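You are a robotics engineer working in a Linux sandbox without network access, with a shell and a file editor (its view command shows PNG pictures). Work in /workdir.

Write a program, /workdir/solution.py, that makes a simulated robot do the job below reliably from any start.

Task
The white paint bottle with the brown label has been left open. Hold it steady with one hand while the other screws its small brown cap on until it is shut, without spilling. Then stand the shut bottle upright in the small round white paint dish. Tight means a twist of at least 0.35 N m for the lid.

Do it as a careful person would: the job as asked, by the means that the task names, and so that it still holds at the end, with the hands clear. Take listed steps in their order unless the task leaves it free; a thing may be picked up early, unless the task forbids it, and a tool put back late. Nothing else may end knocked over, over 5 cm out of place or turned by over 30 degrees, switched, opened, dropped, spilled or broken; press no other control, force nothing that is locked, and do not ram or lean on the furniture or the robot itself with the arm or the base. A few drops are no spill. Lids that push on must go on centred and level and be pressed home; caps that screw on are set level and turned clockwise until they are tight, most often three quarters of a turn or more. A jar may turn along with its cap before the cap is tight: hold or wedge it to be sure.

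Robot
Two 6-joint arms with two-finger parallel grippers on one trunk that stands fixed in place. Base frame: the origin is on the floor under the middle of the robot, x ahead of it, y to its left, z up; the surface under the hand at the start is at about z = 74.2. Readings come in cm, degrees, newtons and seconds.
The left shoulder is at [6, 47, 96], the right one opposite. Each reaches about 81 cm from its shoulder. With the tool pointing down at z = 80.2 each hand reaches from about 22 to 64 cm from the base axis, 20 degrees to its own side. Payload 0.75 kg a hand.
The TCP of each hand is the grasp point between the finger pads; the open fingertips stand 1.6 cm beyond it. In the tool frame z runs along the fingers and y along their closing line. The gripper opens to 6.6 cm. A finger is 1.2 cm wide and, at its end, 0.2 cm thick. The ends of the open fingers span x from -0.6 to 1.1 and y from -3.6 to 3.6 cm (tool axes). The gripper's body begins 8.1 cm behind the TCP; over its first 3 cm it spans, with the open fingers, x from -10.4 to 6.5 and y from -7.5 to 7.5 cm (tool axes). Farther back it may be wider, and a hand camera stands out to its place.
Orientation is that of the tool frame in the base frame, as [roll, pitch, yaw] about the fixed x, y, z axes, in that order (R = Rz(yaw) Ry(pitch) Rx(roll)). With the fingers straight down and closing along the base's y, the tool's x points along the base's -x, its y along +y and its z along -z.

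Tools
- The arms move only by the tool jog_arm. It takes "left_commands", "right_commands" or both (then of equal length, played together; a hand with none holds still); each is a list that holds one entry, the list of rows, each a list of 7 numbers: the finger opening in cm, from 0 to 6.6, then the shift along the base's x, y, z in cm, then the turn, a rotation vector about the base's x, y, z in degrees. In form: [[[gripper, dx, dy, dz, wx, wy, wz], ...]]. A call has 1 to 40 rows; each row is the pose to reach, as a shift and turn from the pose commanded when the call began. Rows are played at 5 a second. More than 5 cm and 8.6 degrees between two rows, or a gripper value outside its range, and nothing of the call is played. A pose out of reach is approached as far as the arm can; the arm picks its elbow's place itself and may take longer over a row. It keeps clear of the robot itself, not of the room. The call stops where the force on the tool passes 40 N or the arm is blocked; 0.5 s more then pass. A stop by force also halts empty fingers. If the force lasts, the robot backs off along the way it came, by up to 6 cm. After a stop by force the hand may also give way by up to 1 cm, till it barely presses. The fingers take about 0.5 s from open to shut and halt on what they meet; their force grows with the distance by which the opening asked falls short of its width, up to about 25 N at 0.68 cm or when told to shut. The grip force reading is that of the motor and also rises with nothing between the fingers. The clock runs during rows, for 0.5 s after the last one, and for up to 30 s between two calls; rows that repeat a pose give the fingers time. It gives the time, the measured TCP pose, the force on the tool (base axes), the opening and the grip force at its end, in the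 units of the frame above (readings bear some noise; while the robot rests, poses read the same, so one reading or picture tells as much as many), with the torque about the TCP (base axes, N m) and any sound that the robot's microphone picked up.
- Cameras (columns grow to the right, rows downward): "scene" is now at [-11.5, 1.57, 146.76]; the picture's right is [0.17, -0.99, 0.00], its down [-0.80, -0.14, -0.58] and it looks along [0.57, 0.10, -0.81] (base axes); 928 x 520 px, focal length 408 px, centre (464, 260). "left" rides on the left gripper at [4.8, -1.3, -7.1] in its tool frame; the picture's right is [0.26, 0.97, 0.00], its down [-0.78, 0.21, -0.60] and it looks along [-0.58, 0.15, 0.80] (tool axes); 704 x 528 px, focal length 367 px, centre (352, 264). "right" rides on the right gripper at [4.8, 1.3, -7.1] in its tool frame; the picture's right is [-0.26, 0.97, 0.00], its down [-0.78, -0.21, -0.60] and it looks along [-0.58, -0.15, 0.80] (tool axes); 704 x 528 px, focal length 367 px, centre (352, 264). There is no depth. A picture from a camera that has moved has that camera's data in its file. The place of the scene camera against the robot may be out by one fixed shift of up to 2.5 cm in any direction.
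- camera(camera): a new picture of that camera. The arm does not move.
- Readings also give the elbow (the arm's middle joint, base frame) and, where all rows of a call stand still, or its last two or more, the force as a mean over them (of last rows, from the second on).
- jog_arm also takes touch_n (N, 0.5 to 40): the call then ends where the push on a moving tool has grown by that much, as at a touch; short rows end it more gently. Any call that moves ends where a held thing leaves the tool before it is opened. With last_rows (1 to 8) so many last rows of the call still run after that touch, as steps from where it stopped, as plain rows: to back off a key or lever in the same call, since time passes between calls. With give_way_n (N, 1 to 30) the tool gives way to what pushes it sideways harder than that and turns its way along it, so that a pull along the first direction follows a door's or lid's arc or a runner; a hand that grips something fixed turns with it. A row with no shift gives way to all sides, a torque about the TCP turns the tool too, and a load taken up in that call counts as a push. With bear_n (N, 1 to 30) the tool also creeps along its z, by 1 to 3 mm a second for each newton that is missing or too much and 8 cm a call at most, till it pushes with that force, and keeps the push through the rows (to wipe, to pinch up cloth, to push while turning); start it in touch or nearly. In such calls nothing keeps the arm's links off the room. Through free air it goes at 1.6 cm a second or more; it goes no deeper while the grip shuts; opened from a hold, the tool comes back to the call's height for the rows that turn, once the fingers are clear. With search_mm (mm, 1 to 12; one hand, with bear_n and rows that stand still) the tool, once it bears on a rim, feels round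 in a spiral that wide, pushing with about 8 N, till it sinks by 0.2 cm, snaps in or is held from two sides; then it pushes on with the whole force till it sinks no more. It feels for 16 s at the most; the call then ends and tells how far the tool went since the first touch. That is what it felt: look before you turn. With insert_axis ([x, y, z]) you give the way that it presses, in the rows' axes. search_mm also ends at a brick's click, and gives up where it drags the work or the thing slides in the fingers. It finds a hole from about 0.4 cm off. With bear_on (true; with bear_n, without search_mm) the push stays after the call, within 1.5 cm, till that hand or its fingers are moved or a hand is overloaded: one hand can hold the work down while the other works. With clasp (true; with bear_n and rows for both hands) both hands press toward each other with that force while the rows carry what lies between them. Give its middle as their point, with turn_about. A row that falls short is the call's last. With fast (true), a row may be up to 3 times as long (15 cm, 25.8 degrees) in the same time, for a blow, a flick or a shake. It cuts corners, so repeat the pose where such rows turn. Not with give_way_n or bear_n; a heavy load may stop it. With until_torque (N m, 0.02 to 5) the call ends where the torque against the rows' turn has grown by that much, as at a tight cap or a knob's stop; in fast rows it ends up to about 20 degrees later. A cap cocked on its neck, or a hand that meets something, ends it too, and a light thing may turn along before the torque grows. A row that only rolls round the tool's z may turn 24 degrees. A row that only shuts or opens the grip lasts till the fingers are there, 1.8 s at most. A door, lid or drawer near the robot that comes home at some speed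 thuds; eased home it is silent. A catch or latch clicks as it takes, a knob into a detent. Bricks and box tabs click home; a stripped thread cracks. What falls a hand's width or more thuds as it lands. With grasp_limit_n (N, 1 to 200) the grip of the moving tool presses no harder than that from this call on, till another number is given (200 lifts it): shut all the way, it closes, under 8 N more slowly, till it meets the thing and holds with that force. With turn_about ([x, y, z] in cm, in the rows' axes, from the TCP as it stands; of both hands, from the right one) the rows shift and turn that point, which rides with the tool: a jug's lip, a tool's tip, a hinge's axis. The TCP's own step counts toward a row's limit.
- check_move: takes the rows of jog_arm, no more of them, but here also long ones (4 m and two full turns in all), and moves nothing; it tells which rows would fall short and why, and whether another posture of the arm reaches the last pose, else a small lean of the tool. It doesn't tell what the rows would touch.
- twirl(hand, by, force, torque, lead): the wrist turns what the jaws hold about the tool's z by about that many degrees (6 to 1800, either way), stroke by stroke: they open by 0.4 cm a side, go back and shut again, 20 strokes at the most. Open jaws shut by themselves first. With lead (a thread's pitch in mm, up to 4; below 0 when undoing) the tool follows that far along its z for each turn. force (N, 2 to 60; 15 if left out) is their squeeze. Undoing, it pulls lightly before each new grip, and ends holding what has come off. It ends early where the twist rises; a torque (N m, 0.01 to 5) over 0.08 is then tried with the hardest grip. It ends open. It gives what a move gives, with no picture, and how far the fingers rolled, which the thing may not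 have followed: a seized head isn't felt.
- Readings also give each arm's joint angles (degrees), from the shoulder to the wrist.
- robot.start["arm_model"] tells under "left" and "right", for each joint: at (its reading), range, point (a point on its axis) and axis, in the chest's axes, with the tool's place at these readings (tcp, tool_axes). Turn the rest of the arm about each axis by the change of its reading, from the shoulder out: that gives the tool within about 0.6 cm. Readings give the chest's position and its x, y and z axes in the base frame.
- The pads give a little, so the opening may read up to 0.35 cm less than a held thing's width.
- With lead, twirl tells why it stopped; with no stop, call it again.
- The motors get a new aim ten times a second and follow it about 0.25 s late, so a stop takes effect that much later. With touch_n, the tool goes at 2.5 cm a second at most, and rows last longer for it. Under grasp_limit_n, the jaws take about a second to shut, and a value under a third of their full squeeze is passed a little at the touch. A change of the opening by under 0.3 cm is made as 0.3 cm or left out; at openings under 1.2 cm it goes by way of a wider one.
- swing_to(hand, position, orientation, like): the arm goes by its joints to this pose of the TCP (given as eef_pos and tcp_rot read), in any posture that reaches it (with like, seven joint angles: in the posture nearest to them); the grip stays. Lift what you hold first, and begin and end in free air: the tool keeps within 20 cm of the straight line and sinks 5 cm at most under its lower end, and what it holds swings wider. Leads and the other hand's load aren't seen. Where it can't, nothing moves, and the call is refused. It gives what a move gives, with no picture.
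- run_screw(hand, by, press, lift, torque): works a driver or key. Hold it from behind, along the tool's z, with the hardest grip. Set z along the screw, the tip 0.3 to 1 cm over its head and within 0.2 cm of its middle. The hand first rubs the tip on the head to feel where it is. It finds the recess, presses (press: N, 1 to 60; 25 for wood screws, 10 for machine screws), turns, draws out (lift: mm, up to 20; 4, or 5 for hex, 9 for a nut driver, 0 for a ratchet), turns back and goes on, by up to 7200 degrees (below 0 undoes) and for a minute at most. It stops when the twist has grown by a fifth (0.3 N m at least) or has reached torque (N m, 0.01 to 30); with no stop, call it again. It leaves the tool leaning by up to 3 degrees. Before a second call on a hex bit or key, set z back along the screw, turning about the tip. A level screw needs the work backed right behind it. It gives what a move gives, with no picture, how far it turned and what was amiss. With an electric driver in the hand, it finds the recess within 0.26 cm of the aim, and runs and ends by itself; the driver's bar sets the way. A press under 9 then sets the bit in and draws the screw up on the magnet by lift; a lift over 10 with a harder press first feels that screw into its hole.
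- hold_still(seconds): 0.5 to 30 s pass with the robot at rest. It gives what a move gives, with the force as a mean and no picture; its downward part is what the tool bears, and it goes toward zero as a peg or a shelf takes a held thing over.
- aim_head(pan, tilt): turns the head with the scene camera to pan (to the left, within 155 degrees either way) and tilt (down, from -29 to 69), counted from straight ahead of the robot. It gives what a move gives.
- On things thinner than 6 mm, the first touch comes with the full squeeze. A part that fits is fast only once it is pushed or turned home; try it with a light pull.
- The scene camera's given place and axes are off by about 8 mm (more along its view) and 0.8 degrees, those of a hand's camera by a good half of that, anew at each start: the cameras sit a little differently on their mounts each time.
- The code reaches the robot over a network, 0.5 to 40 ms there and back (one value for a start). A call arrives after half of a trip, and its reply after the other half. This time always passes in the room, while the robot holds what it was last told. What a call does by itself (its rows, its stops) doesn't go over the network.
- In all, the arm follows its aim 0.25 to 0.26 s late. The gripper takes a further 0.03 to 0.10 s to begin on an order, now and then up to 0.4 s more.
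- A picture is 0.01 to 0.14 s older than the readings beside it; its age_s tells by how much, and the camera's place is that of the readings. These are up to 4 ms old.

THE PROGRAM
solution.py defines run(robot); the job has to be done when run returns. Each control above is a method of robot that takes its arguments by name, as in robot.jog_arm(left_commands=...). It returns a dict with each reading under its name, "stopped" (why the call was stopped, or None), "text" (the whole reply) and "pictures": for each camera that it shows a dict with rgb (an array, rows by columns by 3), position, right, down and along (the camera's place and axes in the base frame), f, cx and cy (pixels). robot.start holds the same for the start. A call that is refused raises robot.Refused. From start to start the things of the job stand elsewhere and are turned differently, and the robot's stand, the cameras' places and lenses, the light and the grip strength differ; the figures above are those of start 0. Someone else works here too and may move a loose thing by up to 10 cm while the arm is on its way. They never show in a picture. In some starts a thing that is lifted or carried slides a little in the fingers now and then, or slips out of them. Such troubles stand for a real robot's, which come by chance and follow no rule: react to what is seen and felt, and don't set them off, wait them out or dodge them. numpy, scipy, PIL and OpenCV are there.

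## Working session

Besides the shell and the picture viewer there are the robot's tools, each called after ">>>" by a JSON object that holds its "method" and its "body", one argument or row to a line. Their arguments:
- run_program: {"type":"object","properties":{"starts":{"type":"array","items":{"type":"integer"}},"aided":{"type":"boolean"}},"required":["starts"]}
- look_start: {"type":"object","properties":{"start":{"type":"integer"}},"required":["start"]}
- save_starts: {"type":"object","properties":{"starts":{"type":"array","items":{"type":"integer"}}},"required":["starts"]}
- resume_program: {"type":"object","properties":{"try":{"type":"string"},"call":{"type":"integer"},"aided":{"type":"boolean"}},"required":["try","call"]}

Start 0 reads:
clock: 0.0
left_eef_pos: [29.98, 18.89, 108.41]
left_tcp_rot: [179.5, -0.4, 180.0]
left_force: [0.0, 0.6, 1.3]
left_torque: [-0.03, 0.05, 0.01]
left_finger_gap: 6.6
left_grip_force: 0.0
left_joint angles: [49.5, 2.6, 0.0, 82.3, 0.0, 95.8, 49.5]
left_elbow: [10.71, 41.4, 125.7]
right_eef_pos: [34.55, -7.76, 101.5]
right_tcp_rot: [-179.4, -0.4, 180.0]
right_force: [-0.8, -1.0, -0.4]
right_torque: [-0.02, 0.01, 0.01]
right_finger_gap: 6.6
right_grip_force: 0.0
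right_joint angles: [54.0, 26.7, 0.0, 60.8, 0.0, 93.3, 53.9]
right_elbow: [17.1, -31.8, 120.1]
chest position: [-0.0, -0.01, 96.0]
chest axes: [[1.0, 0.0, 0.0], [0.0, 1.0, 0.0], [0.0, 0.0, 1.0]]
head pan, tilt: [9.7, 54.4]
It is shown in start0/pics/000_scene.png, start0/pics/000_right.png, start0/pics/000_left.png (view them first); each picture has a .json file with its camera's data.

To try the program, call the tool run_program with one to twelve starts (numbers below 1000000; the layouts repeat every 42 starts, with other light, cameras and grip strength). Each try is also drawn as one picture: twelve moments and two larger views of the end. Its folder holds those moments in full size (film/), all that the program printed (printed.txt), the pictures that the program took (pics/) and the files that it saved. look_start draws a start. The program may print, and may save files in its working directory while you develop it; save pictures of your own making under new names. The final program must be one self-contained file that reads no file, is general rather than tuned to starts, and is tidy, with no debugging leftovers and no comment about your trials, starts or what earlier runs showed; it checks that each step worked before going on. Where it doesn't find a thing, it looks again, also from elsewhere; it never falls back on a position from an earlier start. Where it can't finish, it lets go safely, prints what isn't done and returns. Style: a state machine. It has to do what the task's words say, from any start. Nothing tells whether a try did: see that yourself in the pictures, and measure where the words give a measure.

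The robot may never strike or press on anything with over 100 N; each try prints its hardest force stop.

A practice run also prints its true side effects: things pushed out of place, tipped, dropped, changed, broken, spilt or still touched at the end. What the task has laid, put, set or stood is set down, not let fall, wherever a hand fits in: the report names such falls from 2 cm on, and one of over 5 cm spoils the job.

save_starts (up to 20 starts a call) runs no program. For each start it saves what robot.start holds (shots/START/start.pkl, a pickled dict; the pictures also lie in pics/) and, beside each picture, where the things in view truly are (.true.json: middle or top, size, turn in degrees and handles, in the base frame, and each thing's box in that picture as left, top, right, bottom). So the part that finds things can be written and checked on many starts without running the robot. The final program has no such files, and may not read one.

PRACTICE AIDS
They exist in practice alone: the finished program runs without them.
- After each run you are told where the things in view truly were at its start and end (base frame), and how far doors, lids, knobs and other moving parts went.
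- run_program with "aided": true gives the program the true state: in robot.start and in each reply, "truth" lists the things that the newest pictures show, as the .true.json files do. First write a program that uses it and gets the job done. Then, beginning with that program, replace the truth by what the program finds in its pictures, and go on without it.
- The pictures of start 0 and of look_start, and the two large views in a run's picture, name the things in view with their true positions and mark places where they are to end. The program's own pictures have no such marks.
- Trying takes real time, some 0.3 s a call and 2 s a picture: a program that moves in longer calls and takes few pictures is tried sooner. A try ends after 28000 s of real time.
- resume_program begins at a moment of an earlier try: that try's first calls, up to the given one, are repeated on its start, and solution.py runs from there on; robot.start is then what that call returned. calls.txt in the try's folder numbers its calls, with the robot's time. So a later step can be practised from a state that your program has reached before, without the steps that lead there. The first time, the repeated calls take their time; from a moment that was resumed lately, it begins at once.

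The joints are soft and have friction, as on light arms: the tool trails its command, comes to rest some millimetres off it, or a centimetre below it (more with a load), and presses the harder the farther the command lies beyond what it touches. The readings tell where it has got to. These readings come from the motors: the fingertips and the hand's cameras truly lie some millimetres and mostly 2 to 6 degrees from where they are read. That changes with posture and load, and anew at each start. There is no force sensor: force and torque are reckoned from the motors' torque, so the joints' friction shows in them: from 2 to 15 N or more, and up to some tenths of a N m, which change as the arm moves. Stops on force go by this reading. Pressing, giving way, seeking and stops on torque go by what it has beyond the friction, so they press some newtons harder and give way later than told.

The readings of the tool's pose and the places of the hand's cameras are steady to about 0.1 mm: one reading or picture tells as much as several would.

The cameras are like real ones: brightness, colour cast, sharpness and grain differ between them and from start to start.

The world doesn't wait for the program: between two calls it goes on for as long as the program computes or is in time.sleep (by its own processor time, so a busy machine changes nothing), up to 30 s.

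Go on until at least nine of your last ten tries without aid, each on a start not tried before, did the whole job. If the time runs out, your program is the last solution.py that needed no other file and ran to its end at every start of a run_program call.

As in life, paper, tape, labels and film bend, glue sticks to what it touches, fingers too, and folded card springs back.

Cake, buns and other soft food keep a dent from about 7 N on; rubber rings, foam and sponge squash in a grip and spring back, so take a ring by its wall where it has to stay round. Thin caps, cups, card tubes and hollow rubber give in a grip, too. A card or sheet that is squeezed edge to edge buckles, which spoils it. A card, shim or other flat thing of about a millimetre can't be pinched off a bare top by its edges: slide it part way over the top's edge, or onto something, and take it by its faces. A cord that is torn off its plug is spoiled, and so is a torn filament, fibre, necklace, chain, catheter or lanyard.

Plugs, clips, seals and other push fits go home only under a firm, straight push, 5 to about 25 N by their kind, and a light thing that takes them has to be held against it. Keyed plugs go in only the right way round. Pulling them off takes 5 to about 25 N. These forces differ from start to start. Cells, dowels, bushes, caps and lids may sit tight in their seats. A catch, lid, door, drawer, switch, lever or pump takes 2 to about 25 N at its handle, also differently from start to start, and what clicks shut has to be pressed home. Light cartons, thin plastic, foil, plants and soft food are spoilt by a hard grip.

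```bash
cd /workdir && ls -laR . | head -50 && cat start0/pics/*.json; nproc; free -g; python3 -c "import cv2, scipy, numpy; print(cv2.__version__, scipy.__version__, numpy.__version__)"
```

```text
.:
total 16
drwxr-xr-x  4 agent agent 4096 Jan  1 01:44 .
drwxr-xr-x 22 root  root  4096 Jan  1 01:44 ..
drwxr-xr-x  2 agent agent 4096 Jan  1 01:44 pics
drwxr-xr-x  3 agent agent 4096 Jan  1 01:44 start0

./pics:
total 8
drwxr-xr-x 2 agent agent 4096 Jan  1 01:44 .
drwxr-xr-x 4 agent agent 4096 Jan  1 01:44 ..

./start0:
total 12
drwxr-xr-x 3 agent agent 4096 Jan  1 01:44 .
drwxr-xr-x 4 agent agent 4096 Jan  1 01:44 ..
drwxr-xr-x 2 agent agent 4096 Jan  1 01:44 pics

./start0/pics:
total 1552
drwxr-xr-x 2 agent agent   4096 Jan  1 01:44 .
drwxr-xr-x 3 agent agent   4096 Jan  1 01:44 ..
-rw-r--r-- 1 agent agent    195 Jan  1  1970 000_left.json
-rw-r--r-- 1 agent agent 496972 Jan  1  1970 000_left.png
-rw-r--r-- 1 agent agent    198 Jan  1  1970 000_right.json
-rw-r--r-- 1 agent agent 423796 Jan  1  1970 000_right.png
-rw-r--r-- 1 agent agent    193 Jan  1  1970 000_scene.json
-rw-r--r-- 1 agent agent 641500 Jan  1  1970 000_scene.png
{"position": [25.38, 17.57, 115.59], "right": [-0.2535, 0.9672, 0.0101], "down": [0.7806, 0.1984, 0.5928], "along": [0.5714, 0.1582, -0.8053], "f": 367.0, "cx": 352.0, "cy": 264.0, "age_s": 0.04}{"position": [29.71, -6.39, 108.65], "right": [0.2577, 0.9661, -0.0119], "down": [0.7794, -0.2006, 0.5937], "along": [0.5712, -0.1622, -0.8046], "f": 367.0, "cx": 352.0, "cy": 264.0, "age_s": 0.031}{"position": [-11.5, 1.57, 146.76], "right": [0.1684, -0.9857, 0.0], "down": [-0.8014, -0.1369, -0.5823], "along": [0.574, 0.0981, -0.813], "f": 408.5, "cx": 464.0, "cy": 260.0, "age_s": 0.022}2
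               total        used        free      shared  buff/cache   available
Mem:               3           0           3           0           0           3
Swap:              0           0           0
4.12.0 1.16.1 2.3.5
```

View /workdir/start0/pics/000_scene.png

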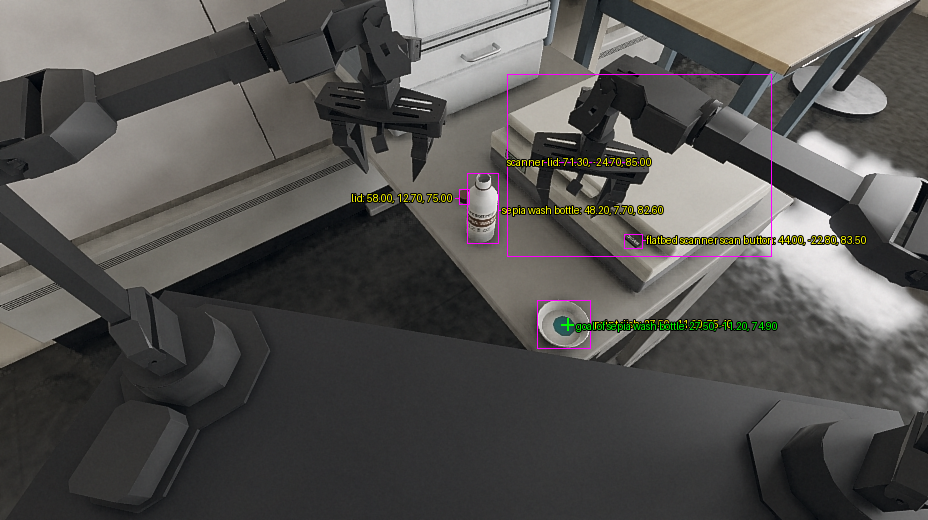

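View /workdir/start0/pics/000_right.png

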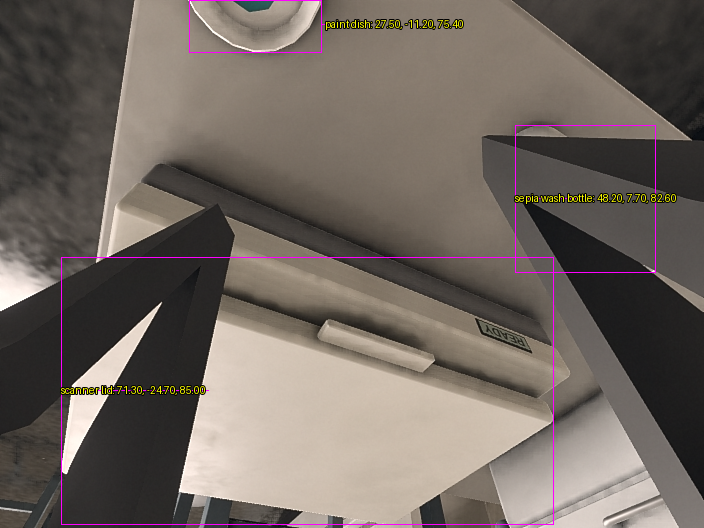

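View /workdir/start0/pics/000_left.png

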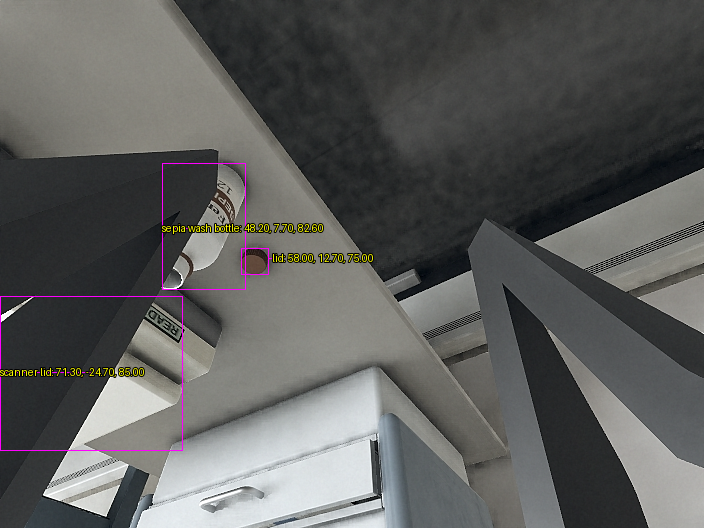

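>>> {"method": "save_starts", "body": {
  "starts": [0,1,2,3,4,5,6,7,8,9,10,11,12,13,14,15,16,17,18,19]
}}

```text
shots/0: start.pkl, pics/000_scene.true.json, pics/000_right.true.json, pics/000_left.true.json
shots/1: start.pkl, pics/000_scene.true.json, pics/000_right.true.json, pics/000_left.true.json
shots/2: start.pkl, pics/000_scene.true.json, pics/000_right.true.json, pics/000_left.true.json
shots/3: start.pkl, pics/000_scene.true.json, pics/000_right.true.json, pics/000_left.true.json
shots/4: start.pkl, pics/000_scene.true.json, pics/000_right.true.json, pics/000_left.true.json
shots/5: start.pkl, pics/000_scene.true.json, pics/000_right.true.json, pics/000_left.true.json
shots/6: start.pkl, pics/000_scene.true.json, pics/000_right.true.json, pics/000_left.true.json
shots/7: start.pkl, pics/000_scene.true.json, pics/000_right.true.json, pics/000_left.true.json
shots/8: start.pkl, pics/000_scene.true.json, pics/000_right.true.json, pics/000_left.true.json
shots/9: start.pkl, pics/000_scene.true.json, pics/000_right.true.json, pics/000_left.true.json
shots/10: start.pkl, pics/000_scene.true.json, pics/000_right.true.json, pics/000_left.true.json
shots/11: start.pkl, pics/000_scene.true.json, pics/000_right.true.json, pics/000_left.true.json
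shots/12: start.pkl, pics/000_scene.true.json, pics/000_right.true.json, pics/000_left.true.json
shots/13: start.pkl, pics/000_scene.true.json, pics/000_right.true.json, pics/000_left.true.json
shots/14: start.pkl, pics/000_scene.true.json, pics/000_right.true.json, pics/000_left.true.json
shots/15: start.pkl, pics/000_scene.true.json, pics/000_right.true.json, pics/000_left.true.json
shots/16: start.pkl, pics/000_scene.true.json, pics/000_right.true.json, pics/000_left.true.json
shots/17: start.pkl, pics/000_scene.true.json, pics/000_right.true.json, pics/000_left.true.json
shots/18: start.pkl, pics/000_scene.true.json, pics/000_right.true.json, pics/000_left.true.json
shots/19: start.pkl, pics/000_scene.true.json, pics/000_right.true.json, pics/000_left.true.json
```

```bash
cd /workdir && ls -R shots/0 && cat shots/0/pics/000_scene.true.json && python3 -c "
import pickle
d=pickle.load(open('shots/0/start.pkl','rb'))
for k,v in d.items():
    if k=='pictures':
        for c,p in v.items(): print(c,{a:(b if a!='rgb' else b.shape) for a,b in p.items()})
    else: print(k,':',v)
"
```

```text
shots/0:
pics
start.pkl

shots/0/pics:
000_left.json
000_left.png
000_left.true.json
000_right.json
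000_right.png
000_right.true.json
000_scene.json
000_scene.png
000_scene.true.json
{"time_s": 0.0, "things": [{"name": "sepia wash bottle", "centre": [48.2, 7.7, 82.6], "size": [6.2, 6.2, 16.8], "yaw": -91.0, "tilt": 0, "foot_top_z": [74.2, 91.0], "box": [467, 173, 498, 243]}, {"name": "paint dish", "centre": [27.5, -11.2, 75.4], "size": [10.0, 9.8, 2.3], "yaw": -59.0, "tilt": 0, "foot_top_z": [74.2, 76.5], "box": [537, 300, 590, 348]}, {"name": "flatbed scanner scan button", "centre": [44.0, -22.8, 83.5], "handles": [[44.0, -22.8, 83.7]], "moves": "slides", "axis": [0.0, 0.0, -1.0], "now": -0.0, "shut_open": [0.0, 0.2], "box": [624, 234, 642, 248]}, {"name": "lid", "centre": [58.0, 12.7, 75.0], "size": [3.4, 3.4, 1.6], "yaw": -45.0, "tilt": 0, "foot_top_z": [74.2, 75.8], "box": [459, 189, 469, 204]}, {"name": "scanner lid", "centre": [71.3, -24.7, 85.0], "handles": [[57.3, -10.6, 85.2]], "moves": "turns", "axis": [0.71, 0.71, 0.0], "pivot": [84.5, -37.8, 84.2], "now": -0.0, "shut_open": [0.0, 80.0], "box": [507, 74, 771, 256]}]}stopped : None
text : clock: 0.0
left_eef_pos: [29.98, 18.89, 108.41]
left_tcp_rot: [179.5, -0.4, 180.0]
left_force: [0.0, 0.6, 1.3]
left_torque: [-0.03, 0.05, 0.01]
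left_finger_gap: 6.6
left_grip_force: 0.0
left_joint angles: [49.5, 2.6, 0.0, 82.3, 0.0, 95.8, 49.5]
left_elbow: [10.71, 41.4, 125.7]
right_eef_pos: [34.55, -7.76, 101.5]
right_tcp_rot: [-179.4, -0.4, 180.0]
right_force: [-0.8, -1.0, -0.4]
right_torque: [-0.02, 0.01, 0.01]
right_finger_gap: 6.6
right_grip_force: 0.0
right_joint angles: [54.0, 26.7, 0.0, 60.8, 0.0, 93.3, 53.9]
right_elbow: [17.1, -31.8, 120.1]
chest position: [-0.0, -0.01, 96.0]
chest axes: [[1.0, 0.0, 0.0], [0.0, 1.0, 0.0], [0.0, 0.0, 1.0]]
head pan, tilt: [9.7, 54.4]
clock : 0.0
left_eef_pos : [29.98, 18.89, 108.41]
left_tcp_rot : [179.5, -0.4, 180.0]
left_force : [0.0, 0.6, 1.3]
left_torque : [-0.03, 0.05, 0.01]
left_finger_gap : 6.6
left_grip_force : 0.0
left_joint angles : [49.5, 2.6, 0.0, 82.3, 0.0, 95.8, 49.5]
left_elbow : [10.71, 41.4, 125.7]
right_eef_pos : [34.55, -7.76, 101.5]
right_tcp_rot : [-179.4, -0.4, 180.0]
right_force : [-0.8, -1.0, -0.4]
right_torque : [-0.02, 0.01, 0.01]
right_finger_gap : 6.6
right_grip_force : 0.0
right_joint angles : [54.0, 26.7, 0.0, 60.8, 0.0, 93.3, 53.9]
right_elbow : [17.1, -31.8, 120.1]
chest position : [-0.0, -0.01, 96.0]
chest axes : [[1.0, 0.0, 0.0], [0.0, 1.0, 0.0], [0.0, 0.0, 1.0]]
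head pan, tilt : [9.7, 54.4]
scene {'position': array([-11.5 ,   1.57, 146.76]), 'right': array([ 0.1684, -0.9857,  0.    ]), 'down': array([-0.8014, -0.1369, -0.5823]), 'along': array([ 0.574 ,  0.0981, -0.813 ]), 'f': 408.5, 'cx': 464.0, 'cy': 260.0, 'age_s': 0.022, 'rgb': (520, 928, 3)}
right {'position': array([ 29.71,  -6.39, 108.65]), 'right': array([ 0.2577,  0.9661, -0.0119]), 'down': array([ 0.7794, -0.2006,  0.5937]), 'along': array([ 0.5712, -0.1622, -0.8046]), 'f': 367.0, 'cx': 352.0, 'cy': 264.0, 'age_s': 0.031, 'rgb': (528, 704, 3)}
left {'position': array([ 25.38,  17.57, 115.59]), 'right': array([-0.2535,  0.9672,  0.0101]), 'down': array([0.7806, 0.1984, 0.5928]), 'along': array([ 0.5714,  0.1582, -0.8053]), 'f': 367.0, 'cx': 352.0, 'cy': 264.0, 'age_s': 0.04, 'rgb': (528, 704, 3)}
arm_model : {'left': {'at': [49.53, 2.58, 0.0, 82.28, 0.01, 95.81, 49.46], 'range': [[-175.0, 175.0], [-104.0, 70.0], [0.0, 0.0], [2.0, 178.0], [-175.0, 175.0], [-105.0, 126.0], [-175.0, 175.0]], 'point': [[6.0, 47.0, -4.8], [6.0, 47.0, 0.0], [6.0, 47.0, 0.0], [10.74, 41.45, 29.7], [23.67, 26.29, 31.49], [30.13, 18.71, 32.39], [30.05, 18.81, 21.91]], 'axis': [[0.0, 0.0, -1.0], [0.7607, 0.6491, 0.0], [0.0, 0.0, 0.0], [0.7607, 0.6491, 0.0], [-0.6464, 0.7577, -0.0895], [0.7607, 0.6491, -0.0001], [0.0077, -0.0089, 0.9999]], 'slides': [False, False, False, False, False, False, False], 'tcp': [29.99, 18.89, 12.41], 'tool_axes': [[-1.0, 0.0004, 0.007], [0.0005, 1.0, 0.0089], [-0.007, 0.0089, -0.9999]]}, 'right': {'at': [53.97, 26.68, 0.0, 60.76, -0.02, 93.29, 53.9], 'range': [[-175.0, 175.0], [-104.0, 70.0], [0.0, 0.0], [2.0, 178.0], [-175.0, 175.0], [-105.0, 126.0], [-175.0, 175.0]], 'point': [[6.0, -47.0, -4.81], [6.0, -47.0, 0.0], [6.0, -47.0, 0.0], [17.05, -31.8, 24.13], [28.8, -15.64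, 25.02], [34.68, -7.56, 25.47], [34.6, -7.67, 15.0]], 'axis': [[0.0, 0.0, 1.0], [-0.8087, 0.5882, 0.0], [0.0, 0.0, 0.0], [-0.8087, 0.5882, 0.0], [0.5876, 0.8079, 0.0446], [-0.8087, 0.5882, -0.0003], [-0.0072, -0.0105, -0.9999]], 'slides': [False, False, False, False, False, False, False], 'tcp': [34.54, -7.77, 5.5], 'tool_axes': [[-1.0, -0.0005, 0.0064], [-0.0005, 0.9999, -0.0105], [-0.0064, -0.0105, -0.9999]]}}
```

>>> {"method": "save_starts", "body": {
  "starts": [20,21,22,23,24,25,26,27,28,29,30,31,32,33,34,35,36,37,38,39]
}}

```text
shots/20: start.pkl, pics/000_scene.true.json, pics/000_right.true.json, pics/000_left.true.json
shots/21: start.pkl, pics/000_scene.true.json, pics/000_right.true.json, pics/000_left.true.json
shots/22: start.pkl, pics/000_scene.true.json, pics/000_right.true.json, pics/000_left.true.json
shots/23: start.pkl, pics/000_scene.true.json, pics/000_right.true.json, pics/000_left.true.json
shots/24: start.pkl, pics/000_scene.true.json, pics/000_right.true.json, pics/000_left.true.json
shots/25: start.pkl, pics/000_scene.true.json, pics/000_right.true.json, pics/000_left.true.json
shots/26: start.pkl, pics/000_scene.true.json, pics/000_right.true.json, pics/000_left.true.json
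shots/27: start.pkl, pics/000_scene.true.json, pics/000_right.true.json, pics/000_left.true.json
shots/28: start.pkl, pics/000_scene.true.json, pics/000_right.true.json, pics/000_left.true.json
shots/29: start.pkl, pics/000_scene.true.json, pics/000_right.true.json, pics/000_left.true.json
shots/30: start.pkl, pics/000_scene.true.json, pics/000_right.true.json, pics/000_left.true.json
shots/31: start.pkl, pics/000_scene.true.json, pics/000_right.true.json, pics/000_left.true.json
shots/32: start.pkl, pics/000_scene.true.json, pics/000_right.true.json, pics/000_left.true.json
shots/33: start.pkl, pics/000_scene.true.json, pics/000_right.true.json, pics/000_left.true.json
shots/34: start.pkl, pics/000_scene.true.json, pics/000_right.true.json, pics/000_left.true.json
shots/35: start.pkl, pics/000_scene.true.json, pics/000_right.true.json, pics/000_left.true.json
shots/36: start.pkl, pics/000_scene.true.json, pics/000_right.true.json, pics/000_left.true.json
shots/37: start.pkl, pics/000_scene.true.json, pics/000_right.true.json, pics/000_left.true.json
shots/38: start.pkl, pics/000_scene.true.json, pics/000_right.true.json, pics/000_left.true.json
shots/39: start.pkl, pics/000_scene.true.json, pics/000_right.true.json, pics/000_left.true.json
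```

>>> {"method": "save_starts", "body": {
  "starts": [40,41,42,43,44,45]
}}

```text
shots/40: start.pkl, pics/000_scene.true.json, pics/000_right.true.json, pics/000_left.true.json
shots/41: start.pkl, pics/000_scene.true.json, pics/000_right.true.json, pics/000_left.true.json
shots/42: start.pkl, pics/000_scene.true.json, pics/000_right.true.json, pics/000_left.true.json
shots/43: start.pkl, pics/000_scene.true.json, pics/000_right.true.json, pics/000_left.true.json
shots/44: start.pkl, pics/000_scene.true.json, pics/000_right.true.json, pics/000_left.true.json
shots/45: start.pkl, pics/000_scene.true.json, pics/000_right.true.json, pics/000_left.true.json
```

```bash
cd /workdir && mkdir -p tools view && cat > tools/summ.py <<'E'
import pickle,json,glob,sys,os
import numpy as np
for s in range(46):
    if not os.path.exists(f'shots/{s}'): continue
    d=pickle.load(open(f'shots/{s}/start.pkl','rb'))
    th={}
    for c in ['scene','left','right']:
        for t in json.load(open(f'shots/{s}/pics/000_{c}.true.json'))['things']:
            th.setdefault(t['name'],t); th[t['name']].setdefault('cams',[]).append(c[0])
    print(s,'L',d['left_eef_pos'],'R',d['right_eef_pos'],'head',d['head pan, tilt'],'ch',d['chest position'])
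    for n,t in th.items():
        print('    ',n,t['centre'],t.get('size'),t.get('yaw'),t.get('tilt'),t.get('foot_top_z'),''.join(t['cams']))
E
python3 tools/summ.py
```

```text
0 L [29.98, 18.89, 108.41] R [34.55, -7.76, 101.5] head [9.7, 54.4] ch [-0.0, -0.01, 96.0]
     sepia wash bottle [48.2, 7.7, 82.6] [6.2, 6.2, 16.8] -91.0 0 [74.2, 91.0] slr
     paint dish [27.5, -11.2, 75.4] [10.0, 9.8, 2.3] -59.0 0 [74.2, 76.5] slr
     flatbed scanner scan button [44.0, -22.8, 83.5] None None None None slr
     lid [58.0, 12.7, 75.0] [3.4, 3.4, 1.6] -45.0 0 [74.2, 75.8] slr
     scanner lid [71.3, -24.7, 85.0] None None None None slr
1 L [34.2, 9.29, 101.42] R [34.28, -24.02, 108.23] head [8.2, 56.6] ch [0.02, -0.0, 95.99]
     sepia wash bottle [44.3, -7.2, 82.6] [6.2, 6.2, 16.8] 82.0 0 [74.2, 91.0] slr
     paint dish [30.1, -13.9, 75.4] [10.0, 9.8, 2.3] 178.0 0 [74.2, 76.5] slr
     flatbed scanner scan button [40.4, -26.3, 83.5] None None None None slr
     lid [54.4, 9.2, 75.0] [3.4, 3.4, 1.6] -45.0 0 [74.2, 75.8] slr
     scanner lid [67.8, -28.2, 85.0] None None None None slr
2 L [33.56, 11.34, 104.26] R [32.47, -14.05, 101.63] head [-16.6, 47.2] ch [-0.01, 0.0, 96.0]
     sepia wash bottle [48.0, -1.9, 82.6] [6.2, 6.2, 16.8] -117.0 0 [74.2, 91.0] slr
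     paint dish [35.7, -15.3, 75.4] [10.0, 9.8, 2.3] 37.0 0 [74.2, 76.5] slr
     flatbed scanner scan button [36.9, -29.8, 83.5] None None None None slr
     lid [50.9, 5.7, 75.0] [3.4, 3.4, 1.6] -45.0 0 [74.2, 75.8] slr
     scanner lid [64.3, -31.7, 85.0] None None None None slr
3 L [27.71, 8.57, 108.92] R [32.17, -14.79, 101.59] head [-15.0, 59.5] ch [0.01, 0.01, 95.98]
     sepia wash bottle [38.3, -0.2, 82.6] [6.2, 6.2, 16.8] -14.0 0 [74.2, 91.0] slr
     paint dish [29.2, -18.7, 75.4] [10.0, 9.8, 2.3] -85.0 0 [74.2, 76.5] slr
     flatbed scanner scan button [40.4, -26.3, 83.5] None None None None slr
     scanner lid [67.8, -28.2, 85.0] None None None None slr
     lid [54.4, 9.2, 75.0] [3.4, 3.4, 1.6] -45.0 0 [74.2, 75.8] slr
4 L [34.42, 8.26, 101.54] R [40.81, -22.19, 101.55] head [13.1, 47.4] ch [-0.02, 0.01, 96.0]
     sepia wash bottle [47.9, -4.9, 82.6] [6.2, 6.2, 16.8] -54.0 0 [74.2, 91.0] slr
     paint dish [24.9, -15.4, 75.4] [10.0, 9.8, 2.3] 56.0 0 [74.2, 76.5] slr
     flatbed scanner scan button [36.9, -29.8, 83.5] None None None None slr
     scanner lid [64.3, -31.7, 85.0] None None None None slr
     lid [50.9, 5.7, 75.0] [3.4, 3.4, 1.6] -45.0 0 [74.2, 75.8] slr
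5 L [33.79, 10.56, 101.5] R [32.54, -14.03, 101.62] head [6.6, 56.9] ch [-0.0, -0.01, 96.0]
     sepia wash bottle [52.7, 2.1, 82.6] [6.2, 6.2, 16.8] 53.0 0 [74.2, 91.0] slr
     paint dish [24.5, -8.1, 75.4] [10.0, 9.8, 2.3] -92.0 0 [74.2, 76.5] slr
     flatbed scanner scan button [26.3, -33.4, 83.5] None None None None slr
     lid [40.3, 2.1, 75.0] [3.4, 3.4, 1.6] -45.0 0 [74.2, 75.8] slr
     scanner lid [53.7, -35.3, 85.0] None None None None slr
6 L [26.17, 12.58, 109.11] R [27.55, -9.14, 105.43] head [-23.4, 47.9] ch [0.01, -0.0, 96.0]
     sepia wash bottle [53.2, 7.0, 82.6] [6.2, 6.2, 16.8] -90.0 0 [74.2, 91.0] slr
     paint dish [30.7, -7.5, 75.4] [10.0, 9.8, 2.3] -37.0 0 [74.2, 76.5] slr
     flatbed scanner scan button [44.0, -22.8, 83.5] None None None None slr
7 L [27.64, 8.96, 105.26] R [31.45, -16.29, 105.35] head [-8.3, 45.4] ch [0.01, -0.01, 96.0]
     sepia wash bottle [57.1, -0.5, 82.6] [6.2, 6.2, 16.8] 149.0 0 [74.2, 91.0] slr
     paint dish [28.1, -14.4, 75.4] [10.0, 9.8, 2.3] -162.0 0 [74.2, 76.5] slr
     flatbed scanner scan button [40.4, -26.3, 83.5] None None None None slr
     lid [54.4, 9.2, 75.0] [3.4, 3.4, 1.6] -45.0 0 [74.2, 75.8] slr
     scanner lid [67.8, -28.2, 85.0] None None None None slr
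8 L [27.61, 8.95, 108.38] R [26.87, -10.92, 108.81] head [9.7, 44.0] ch [0.01, -0.01, 96.0]
     sepia wash bottle [51.0, 0.5, 82.6] [6.2, 6.2, 16.8] 125.0 0 [74.2, 91.0] slr
     paint dish [44.3, -17.4, 75.4] [10.0, 9.8, 2.3] -54.0 0 [74.2, 76.5] slr
     flatbed scanner scan button [47.5, -26.3, 83.5] None None None None slr
9 L [33.7, 11.01, 101.6] R [30.72, -17.61, 108.17] head [-28.9, 42.8] ch [-0.01, -0.0, 96.0]
     sepia wash bottle [54.7, 3.4, 82.6] [6.2, 6.2, 16.8] 138.0 0 [74.2, 91.0] slr
     paint dish [36.7, -23.1, 75.4] [10.0, 9.8, 2.3] 119.0 0 [74.2, 76.5] slr
     flatbed scanner scan button [47.5, -26.3, 83.5] None None None None slr
     lid [61.5, 9.2, 75.0] [3.4, 3.4, 1.6] -45.0 0 [74.2, 75.8] slr
10 L [31.27, 16.69, 108.05] R [27.49, -9.27, 106.38] head [5.8, 42.9] ch [-0.0, -0.0, 95.98]
     sepia wash bottle [49.1, 13.9, 82.6] [6.2, 6.2, 16.8] -38.0 0 [74.2, 91.0] slr
     paint dish [39.3, -7.2, 75.4] [10.0, 9.8, 2.3] -51.0 0 [74.2, 76.5] slr
     flatbed scanner scan button [44.0, -22.8, 83.5] None None None None slr
     lid [58.0, 12.7, 75.0] [3.4, 3.4, 1.6] -45.0 0 [74.2, 75.8] slr
11 L [33.6, 11.21, 101.55] R [31.05, -17.1, 107.78] head [-3.8, 52.9] ch [0.0, 0.0, 96.01]
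     sepia wash bottle [37.7, 0.2, 82.6] [6.2, 6.2, 16.8] -97.0 0 [74.2, 91.0] slr
     paint dish [32.9, -15.9, 75.4] [10.0, 9.8, 2.3] -65.0 0 [74.2, 76.5] slr
     flatbed scanner scan button [36.9, -29.8, 83.5] None None None None slr
     lid [50.9, 5.7, 75.0] [3.4, 3.4, 1.6] -45.0 0 [74.2, 75.8] slr
     scanner lid [64.3, -31.7, 85.0] None None None None slr
12 L [35.19, 22.64, 107.11] R [27.37, -9.65, 106.28] head [5.6, 53.9] ch [0.0, 0.01, 96.02]
     sepia wash bottle [53.2, 5.4, 82.6] [6.2, 6.2, 16.8] 144.0 0 [74.2, 91.0] slr
     paint dish [35.6, 0.4, 75.4] [10.0, 9.8, 2.3] 52.0 0 [74.2, 76.5] slr
     flatbed scanner scan button [44.0, -22.8, 83.5] None None None None slr
     lid [58.0, 12.8, 75.0] [3.4, 3.4, 1.6] -45.0 0 [74.2, 75.8] slr
13 L [29.16, 20.22, 110.67] R [33.71, -10.68, 101.54] head [-20.9, 64.5] ch [0.0, -0.01, 96.0]
     sepia wash bottle [45.4, 10.6, 82.6] [6.2, 6.2, 16.8] 121.0 0 [74.2, 91.0] slr
     paint dish [35.2, -11.3, 75.4] [10.0, 9.8, 2.3] -166.0 0 [74.2, 76.5] slr
     flatbed scanner scan button [40.4, -26.3, 83.5] None None None None slr
     lid [54.4, 9.2, 75.0] [3.4, 3.4, 1.6] -45.0 0 [74.2, 75.8] slr
     scanner lid [67.8, -28.2, 85.0] None None None None slr
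14 L [34.35, 8.63, 101.52] R [30.13, -18.62, 111.7] head [15.1, 44.1] ch [-0.01, -0.01, 95.99]
     sepia wash bottle [44.2, -4.7, 82.6] [6.2, 6.2, 16.8] -83.0 0 [74.2, 91.0] slr
     paint dish [36.5, -18.0, 75.4] [10.0, 9.8, 2.3] -100.0 0 [74.2, 76.5] slr
     flatbed scanner scan button [36.9, -29.8, 83.5] None None None None slr
     lid [50.9, 5.7, 75.0] [3.4, 3.4, 1.6] -45.0 0 [74.2, 75.8] slr
15 L [26.78, 11.2, 108.42] R [33.28, -12.03, 104.0] head [-18.3, 45.3] ch [0.02, -0.0, 96.0]
     sepia wash bottle [50.5, -4.9, 82.6] [6.2, 6.2, 16.8] -145.0 0 [74.2, 91.0] slr
     paint dish [31.1, -5.8, 75.4] [10.0, 9.8, 2.3] -41.0 0 [74.2, 76.5] slr
     flatbed scanner scan button [40.4, -26.3, 83.5] None None None None slr
     lid [54.4, 9.2, 75.0] [3.4, 3.4, 1.6] -45.0 0 [74.2, 75.8] slr
     scanner lid [67.8, -28.2, 85.0] None None None None slr
16 L [34.05, 24.3, 108.65] R [27.55, -8.99, 107.91] head [17.6, 56.3] ch [0.01, -0.0, 96.01]
     sepia wash bottle [64.2, 13.7, 82.6] [6.2, 6.2, 16.8] -178.0 0 [74.2, 91.0] slr
     paint dish [33.5, -5.1, 75.4] [10.0, 9.8, 2.3] -79.0 0 [74.2, 76.5] slr
     flatbed scanner scan button [40.5, -26.3, 83.5] None None None None slr
     lid [54.4, 9.2, 75.0] [3.4, 3.4, 1.6] -45.0 0 [74.2, 75.8] slr
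17 L [41.17, 24.14, 101.63] R [34.13, -9.35, 101.52] head [-16.0, 48.3] ch [0.01, 0.01, 95.98]
     sepia wash bottle [44.0, 8.3, 82.6] [6.2, 6.2, 16.8] 146.0 0 [74.2, 91.0] slr
     paint dish [35.4, -7.8, 75.4] [10.0, 9.8, 2.3] 5.0 0 [74.2, 76.5] slr
     flatbed scanner scan button [36.9, -29.8, 83.5] None None None None slr
     lid [50.9, 5.7, 75.0] [3.4, 3.4, 1.6] -45.0 0 [74.2, 75.8] slr
     scanner lid [64.3, -31.7, 85.0] None None None None slr
18 L [27.6, 9.06, 106.12] R [32.18, -14.75, 101.56] head [0.3, 62.6] ch [-0.01, 0.0, 95.98]
     sepia wash bottle [34.9, 0.2, 82.6] [6.2, 6.2, 16.8] 175.0 0 [74.2, 91.0] slr
     paint dish [32.7, -18.5, 75.4] [10.0, 9.8, 2.3] 54.0 0 [74.2, 76.5] slr
     flatbed scanner scan button [40.4, -26.3, 83.5] None None None None slr
     lid [54.4, 9.2, 75.0] [3.4, 3.4, 1.6] -45.0 0 [74.2, 75.8] slr
     scanner lid [67.8, -28.2, 85.0] None None None None slr
19 L [37.49, 18.48, 101.57] R [33.83, -10.37, 101.55] head [12.5, 41.7] ch [-0.0, 0.0, 96.01]
     sepia wash bottle [64.4, 11.8, 82.6] [6.2, 6.2, 16.8] -131.0 0 [74.2, 91.0] slr
     paint dish [46.8, -11.2, 75.4] [10.0, 9.8, 2.3] -105.0 0 [74.2, 76.5] slr
     flatbed scanner scan button [44.0, -29.8, 83.5] None None None None slr
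     lid [58.0, 5.7, 75.0] [3.4, 3.4, 1.6] -45.0 0 [74.2, 75.8] slr
20 L [34.9, 6.06, 101.5] R [33.94, -24.4, 109.19] head [-19.1, 63.9] ch [0.01, 0.0, 96.0]
     sepia wash bottle [34.2, -20.7, 82.6] [6.2, 6.2, 16.8] -112.0 0 [74.2, 91.0] slr
     paint dish [24.4, -11.8, 75.4] [10.0, 9.8, 2.3] 3.0 0 [74.2, 76.5] slr
     flatbed scanner scan button [40.4, -26.3, 83.5] None None None None slr
     lid [54.4, 9.2, 75.0] [3.4, 3.4, 1.6] -45.0 0 [74.2, 75.8] slr
     scanner lid [67.8, -28.2, 85.0] None None None None slr
21 L [26.47, 11.95, 107.81] R [31.42, -16.45, 109.81] head [-2.0, 48.0] ch [-0.01, 0.0, 96.01]
     sepia wash bottle [54.9, -2.0, 82.6] [6.2, 6.2, 16.8] -146.0 0 [74.2, 91.0] slr
     paint dish [40.0, -6.2, 75.4] [10.0, 9.8, 2.3] 125.0 0 [74.2, 76.5] slr
     flatbed scanner scan button [36.9, -29.8, 83.5] None None None None slr
     lid [50.9, 5.7, 75.0] [3.4, 3.4, 1.6] -45.0 0 [74.2, 75.8] slr
     scanner lid [64.3, -31.7, 85.0] None None None None slr
22 L [32.01, 15.2, 106.02] R [31.72, -15.84, 109.0] head [-17.1, 45.0] ch [-0.01, 0.0, 95.99]
     sepia wash bottle [45.4, 1.1, 82.6] [6.2, 6.2, 16.8] 23.0 0 [74.2, 91.0] slr
     paint dish [26.9, -15.8, 75.4] [10.0, 9.8, 2.3] 129.0 0 [74.2, 76.5] slr
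     flatbed scanner scan button [44.0, -22.8, 83.5] None None None None slr
     lid [58.0, 12.7, 75.0] [3.4, 3.4, 1.6] -45.0 0 [74.2, 75.8] slr
23 L [30.22, 18.53, 112.37] R [34.14, -9.36, 101.52] head [-4.5, 52.6] ch [0.0, -0.0, 95.98]
     sepia wash bottle [61.0, 3.9, 82.6] [6.2, 6.2, 16.8] 114.0 0 [74.2, 91.0] slr
     paint dish [39.5, -3.2, 75.4] [10.0, 9.8, 2.3] 7.0 0 [74.2, 76.5] slr
     flatbed scanner scan button [40.4, -26.3, 83.5] None None None None slr
     lid [54.4, 9.2, 75.0] [3.4, 3.4, 1.6] -45.0 0 [74.2, 75.8] slr
     scanner lid [67.8, -28.2, 85.0] None None None None slr
24 L [37.28, 18.89, 101.58] R [33.95, -9.95, 101.53] head [-20.3, 44.1] ch [0.01, 0.01, 96.0]
     sepia wash bottle [59.5, 2.9, 82.6] [6.2, 6.2, 16.8] -39.0 0 [74.2, 91.0] slr
     paint dish [39.7, -6.0, 75.4] [10.0, 9.8, 2.3] -116.0 0 [74.2, 76.5] slr
     flatbed scanner scan button [40.5, -26.3, 83.5] None None None None slr
     lid [54.4, 9.2, 75.0] [3.4, 3.4, 1.6] -45.0 0 [74.2, 75.8] slr
     scanner lid [67.8, -28.2, 85.0] None None None None slr
25 L [35.29, 2.61, 101.36] R [31.58, -27.43, 111.23] head [-19.7, 54.0] ch [0.02, -0.0, 95.99]
     sepia wash bottle [38.8, -17.9, 82.6] [6.2, 6.2, 16.8] 10.0 0 [74.2, 91.0] slr
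     paint dish [25.4, -24.5, 75.4] [10.0, 9.8, 2.3] -33.0 0 [74.2, 76.5] slr
     flatbed scanner scan button [36.9, -29.8, 83.5] None None None None slr
     lid [50.9, 5.7, 75.0] [3.4, 3.4, 1.6] -45.0 0 [74.2, 75.8] slr
     scanner lid [64.3, -31.7, 85.0] None None None None slr
26 L [32.77, 13.5, 101.59] R [27.09, -10.43, 106.66] head [-0.2, 52.6] ch [-0.01, 0.01, 96.01]
     sepia wash bottle [59.0, 2.6, 82.6] [6.2, 6.2, 16.8] 47.0 0 [74.2, 91.0] slr
     paint dish [36.1, -11.5, 75.4] [10.0, 9.8, 2.3] 38.0 0 [74.2, 76.5] slr
     flatbed scanner scan button [36.9, -29.8, 83.5] None None None None slr
     lid [50.9, 5.7, 75.0] [3.4, 3.4, 1.6] -45.0 0 [74.2, 75.8] slr
27 L [31.63, 16.09, 109.24] R [33.83, -10.4, 101.52] head [-16.6, 51.6] ch [-0.01, 0.0, 95.98]
     sepia wash bottle [54.0, -1.4, 82.6] [6.2, 6.2, 16.8] -166.0 0 [74.2, 91.0] slr
     paint dish [38.0, -5.3, 75.4] [10.0, 9.8, 2.3] -39.0 0 [74.2, 76.5] slr
     flatbed scanner scan button [44.0, -22.8, 83.5] None None None None slr
     lid [58.0, 12.7, 75.0] [3.4, 3.4, 1.6] -45.0 0 [74.2, 75.8] slr
     scanner lid [71.3, -24.7, 85.0] None None None None slr
28 L [28.87, 2.98, 107.07] R [41.5, -27.98, 101.61] head [-18.4, 46.1] ch [-0.01, 0.01, 95.99]
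     sepia wash bottle [44.7, -14.0, 82.6] [6.2, 6.2, 16.8] -4.0 0 [74.2, 91.0] slr
     paint dish [34.6, -21.1, 75.4] [10.0, 9.8, 2.3] 120.0 0 [74.2, 76.5] slr
     flatbed scanner scan button [36.9, -29.8, 83.5] None None None None slr
     scanner lid [64.3, -31.7, 85.0] None None None None slr
     lid [50.9, 5.7, 75.0] [3.4, 3.4, 1.6] -45.0 0 [74.2, 75.8] slr
29 L [28.99, -0.33, 101.4] R [37.67, -34.28, 107.31] head [-12.9, 60.9] ch [-0.01, -0.01, 96.01]
     sepia wash bottle [39.9, -25.0, 82.6] [6.2, 6.2, 16.8] 20.0 0 [74.2, 91.0] slr
     paint dish [26.3, -19.1, 75.4] [10.0, 9.8, 2.3] 110.0 0 [74.2, 76.5] slr
     flatbed scanner scan button [40.4, -33.4, 83.5] None None None None slr
     lid [54.4, 2.1, 75.0] [3.4, 3.4, 1.6] -45.0 0 [74.2, 75.8] slr
     scanner lid [67.8, -35.3, 85.0] None None None None slr
30 L [38.68, 24.8, 104.57] R [27.6, -8.94, 105.69] head [-23.2, 42.7] ch [-0.0, 0.0, 95.98]
     sepia wash bottle [65.9, 12.7, 82.6] [6.2, 6.2, 16.8] 123.0 0 [74.2, 91.0] slr
     paint dish [36.2, -6.8, 75.4] [10.0, 9.8, 2.3] 14.0 0 [74.2, 76.5] slr
     flatbed scanner scan button [40.4, -26.3, 83.5] None None None None slr
     lid [54.4, 9.2, 75.0] [3.4, 3.4, 1.6] -45.0 0 [74.2, 75.8] slr
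31 L [39.49, 28.78, 107.91] R [27.73, -8.56, 108.69] head [-3.8, 45.2] ch [-0.02, 0.01, 96.02]
     sepia wash bottle [49.1, 13.8, 82.6] [6.2, 6.2, 16.8] -19.0 0 [74.2, 91.0] slr
     paint dish [33.2, -15.8, 75.4] [10.0, 9.8, 2.3] -65.0 0 [74.2, 76.5] slr
     flatbed scanner scan button [44.0, -22.8, 83.5] None None None None slr
     lid [58.0, 12.7, 75.0] [3.4, 3.4, 1.6] -45.0 0 [74.2, 75.8] slr
32 L [26.81, 11.08, 106.36] R [32.31, -14.44, 101.63] head [2.5, 63.0] ch [-0.01, -0.0, 96.0]
     sepia wash bottle [40.3, 0.2, 82.6] [6.2, 6.2, 16.8] 146.0 0 [74.2, 91.0] slr
     paint dish [26.7, -7.8, 75.4] [10.0, 9.8, 2.3] 119.0 0 [74.2, 76.5] slr
     flatbed scanner scan button [40.5, -26.3, 83.5] None None None None slr
     lid [54.4, 9.2, 75.0] [3.4, 3.4, 1.6] -45.0 0 [74.2, 75.8] slr
     scanner lid [67.8, -28.2, 85.0] None None None None slr
33 L [29.96, 18.97, 108.91] R [34.61, -7.48, 103.85] head [9.8, 48.0] ch [-0.0, -0.01, 96.0]
     sepia wash bottle [52.3, 8.5, 82.6] [6.2, 6.2, 16.8] -8.0 0 [74.2, 91.0] slr
     paint dish [27.7, -8.2, 75.4] [10.0, 9.8, 2.3] -68.0 0 [74.2, 76.5] slr
     flatbed scanner scan button [47.5, -19.2, 83.5] None None None None slr
34 L [29.87, 19.08, 109.42] R [34.4, -8.13, 101.51] head [0.8, 51.7] ch [-0.01, 0.01, 96.0]
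     sepia wash bottle [45.8, 12.4, 82.6] [6.2, 6.2, 16.8] 147.0 0 [74.2, 91.0] slr
     paint dish [39.2, 1.3, 75.4] [10.0, 9.8, 2.3] 149.0 0 [74.2, 76.5] slr
     flatbed scanner scan button [44.0, -22.8, 83.5] None None None None slr
     lid [58.0, 12.7, 75.0] [3.4, 3.4, 1.6] -45.0 0 [74.2, 75.8] slr
     scanner lid [71.3, -24.7, 85.0] None None None None slr
35 L [28.41, 5.94, 105.21] R [29.51, -19.59, 111.6] head [-18.4, 54.4] ch [0.0, 0.01, 96.02]
     sepia wash bottle [44.3, -19.4, 82.6] [6.2, 6.2, 16.8] -72.0 0 [74.2, 91.0] slr
     paint dish [30.6, -14.6, 75.4] [10.0, 9.8, 2.3] -2.0 0 [74.2, 76.5] slr
     flatbed scanner scan button [47.5, -26.3, 83.5] None None None None slr
     lid [61.5, 9.2, 75.0] [3.4, 3.4, 1.6] -45.0 0 [74.2, 75.8] slr
36 L [36.03, 21.32, 104.08] R [26.94, -10.73, 109.08] head [0.9, 49.8] ch [-0.01, 0.01, 95.99]
     sepia wash bottle [64.7, 9.8, 82.6] [6.2, 6.2, 16.8] 88.0 0 [74.2, 91.0] slr
     paint dish [40.4, -2.8, 75.4] [10.0, 9.8, 2.3] 124.0 0 [74.2, 76.5] slr
     flatbed scanner scan button [44.0, -29.8, 83.5] None None None None slr
     lid [58.0, 5.7, 75.0] [3.4, 3.4, 1.6] -45.0 0 [74.2, 75.8] slr
37 L [30.32, 18.34, 112.08] R [26.37, -12.1, 107.2] head [-0.4, 51.9] ch [-0.0, 0.01, 96.0]
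     sepia wash bottle [45.7, 0.8, 82.6] [6.2, 6.2, 16.8] -85.0 0 [74.2, 91.0] slr
     paint dish [28.3, -10.0, 75.4] [10.0, 9.8, 2.3] 142.0 0 [74.2, 76.5] slr
     flatbed scanner scan button [47.5, -19.2, 83.5] None None None None slr
38 L [32.66, 13.75, 103.92] R [26.55, -11.7, 107.06] head [-25.5, 45.3] ch [-0.02, 0.01, 96.0]
     sepia wash bottle [50.4, -0.3, 82.6] [6.2, 6.2, 16.8] 37.0 0 [74.2, 91.0] slr
     paint dish [33.7, -19.6, 75.4] [10.0, 9.8, 2.3] 102.0 0 [74.2, 76.5] slr
     flatbed scanner scan button [40.5, -26.3, 83.5] None None None None slr
     lid [54.4, 9.2, 75.0] [3.4, 3.4, 1.6] -45.0 0 [74.2, 75.8] slr
39 L [26.48, 11.84, 107.49] R [36.01, -21.29, 101.66] head [11.3, 61.4] ch [-0.0, -0.01, 96.0]
     sepia wash bottle [54.4, -3.3, 82.6] [6.2, 6.2, 16.8] 36.0 0 [74.2, 91.0] slr
     paint dish [26.4, -12.7, 75.4] [10.0, 9.8, 2.3] 25.0 0 [74.2, 76.5] slr
     flatbed scanner scan button [40.4, -26.3, 83.5] None None None None slr
     scanner lid [67.8, -28.2, 85.0] None None None None slr
     lid [54.4, 9.2, 75.0] [3.4, 3.4, 1.6] -45.0 0 [74.2, 75.8] slr
40 L [32.95, 12.97, 101.54] R [32.27, -14.58, 101.64] head [-1.9, 41.8] ch [-0.02, 0.0, 96.01]
     sepia wash bottle [49.6, -6.9, 82.6] [6.2, 6.2, 16.8] -92.0 0 [74.2, 91.0] slr
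     paint dish [38.3, -13.4, 75.4] [10.0, 9.8, 2.3] 141.0 0 [74.2, 76.5] slr
     flatbed scanner scan button [44.0, -22.8, 83.5] None None None None slr
     lid [58.0, 12.7, 75.0] [3.4, 3.4, 1.6] -45.0 0 [74.2, 75.8] slr
     scanner lid [71.3, -24.7, 85.0] None None None None slr
41 L [27.72, 8.59, 109.2] R [38.69, -25.77, 106.48] head [-6.7, 53.3] ch [0.01, -0.01, 95.99]
     sepia wash bottle [42.7, -8.5, 82.6] [6.2, 6.2, 16.8] 80.0 0 [74.2, 91.0] slr
     paint dish [35.6, -24.6, 75.4] [10.0, 9.8, 2.3] -173.0 0 [74.2, 76.5] slr
     flatbed scanner scan button [44.0, -29.8, 83.5] None None None None slr
     scanner lid [71.3, -31.7, 85.0] None None None None slr
42 L [32.54, 13.97, 101.57] R [26.77, -11.19, 108.37] head [22.2, 62.6] ch [-0.0, 0.0, 95.99]
     sepia wash bottle [48.2, 7.7, 82.6] [6.2, 6.2, 16.8] -91.0 0 [74.2, 91.0] slr
     paint dish [27.5, -11.2, 75.4] [10.0, 9.8, 2.3] -59.0 0 [74.2, 76.5] slr
     flatbed scanner scan button [44.0, -22.8, 83.5] None None None None slr
     lid [58.0, 12.8, 75.0] [3.4, 3.4, 1.6] -45.0 0 [74.2, 75.8] slr
43 L [34.56, 7.77, 101.37] R [36.3, -20.73, 101.66] head [14.9, 51.3] ch [-0.01, -0.0, 96.0]
     sepia wash bottle [44.3, -7.2, 82.6] [6.2, 6.2, 16.8] 82.0 0 [74.2, 91.0] slr
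     paint dish [30.1, -13.9, 75.4] [10.0, 9.8, 2.3] 178.0 0 [74.2, 76.5] slr
     flatbed scanner scan button [40.4, -26.3, 83.5] None None None None slr
     lid [54.4, 9.2, 75.0] [3.4, 3.4, 1.6] -45.0 0 [74.2, 75.8] slr
     scanner lid [67.8, -28.2, 85.0] None None None None slr
44 L [32.72, 13.55, 101.6] R [31.34, -16.48, 109.27] head [-28.2, 61.8] ch [0.0, -0.01, 96.01]
     sepia wash bottle [48.0, -1.9, 82.6] [6.2, 6.2, 16.8] -117.0 0 [74.2, 91.0] slr
     paint dish [35.7, -15.3, 75.4] [10.0, 9.8, 2.3] 37.0 0 [74.2, 76.5] slr
     flatbed scanner scan button [36.9, -29.8, 83.5] None None None None slr
     lid [50.9, 5.7, 75.0] [3.4, 3.4, 1.6] -45.0 0 [74.2, 75.8] slr
     scanner lid [64.3, -31.7, 85.0] None None None None slr
45 L [33.01, 12.69, 101.57] R [31.25, -16.66, 111.07] head [-13.2, 59.6] ch [0.03, 0.01, 95.99]
     sepia wash bottle [38.3, -0.2, 82.6] [6.2, 6.2, 16.8] -14.0 0 [74.2, 91.0] slr
     paint dish [29.2, -18.7, 75.4] [10.0, 9.8, 2.3] -85.0 0 [74.2, 76.5] slr
     flatbed scanner scan button [40.5, -26.3, 83.5] None None None None slr
     lid [54.4, 9.2, 75.0] [3.4, 3.4, 1.6] -45.0 0 [74.2, 75.8] slr
```

```bash
cd /workdir && cat > tools/mont.py <<'E'
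import cv2,sys,numpy as np
def mont(paths,cols,out,scale=1.0,labels=None):
    ims=[cv2.imread(p) if isinstance(p,str) else p for p in paths]
    h=max(i.shape[0] for i in ims); w=max(i.shape[1] for i in ims)
    rows=(len(ims)+cols-1)//cols
    M=np.zeros((rows*h,cols*w,3),np.uint8)
    for k,im in enumerate(ims):
        im=im.copy()
        lab=labels[k] if labels else (paths[k] if isinstance(paths[k],str) else str(k))
        cv2.putText(im,lab[-40:],(4,16),0,0.55,(0,255,255),1)
        M[(k//cols)*h:(k//cols)*h+im.shape[0],(k%cols)*w:(k%cols)*w+im.shape[1]]=im
    if scale!=1: M=cv2.resize(M,None,fx=scale,fy=scale,interpolation=cv2.INTER_AREA)
    cv2.imwrite(out,M)
if __name__=='__main__':
    mont(sys.argv[4:],int(sys.argv[1]),sys.argv[3],float(sys.argv[2]))
E
python3 tools/mont.py 3 0.7 view/a.png shots/{1,2,3,4,5,6,7,8,9,10,12,16}/pics/000_scene.png
python3 tools/mont.py 3 0.7 view/b.png shots/{19,20,25,28,29,30,33,35,36,37,41,44}/pics/000_scene.png
```

```text
(no output)
```

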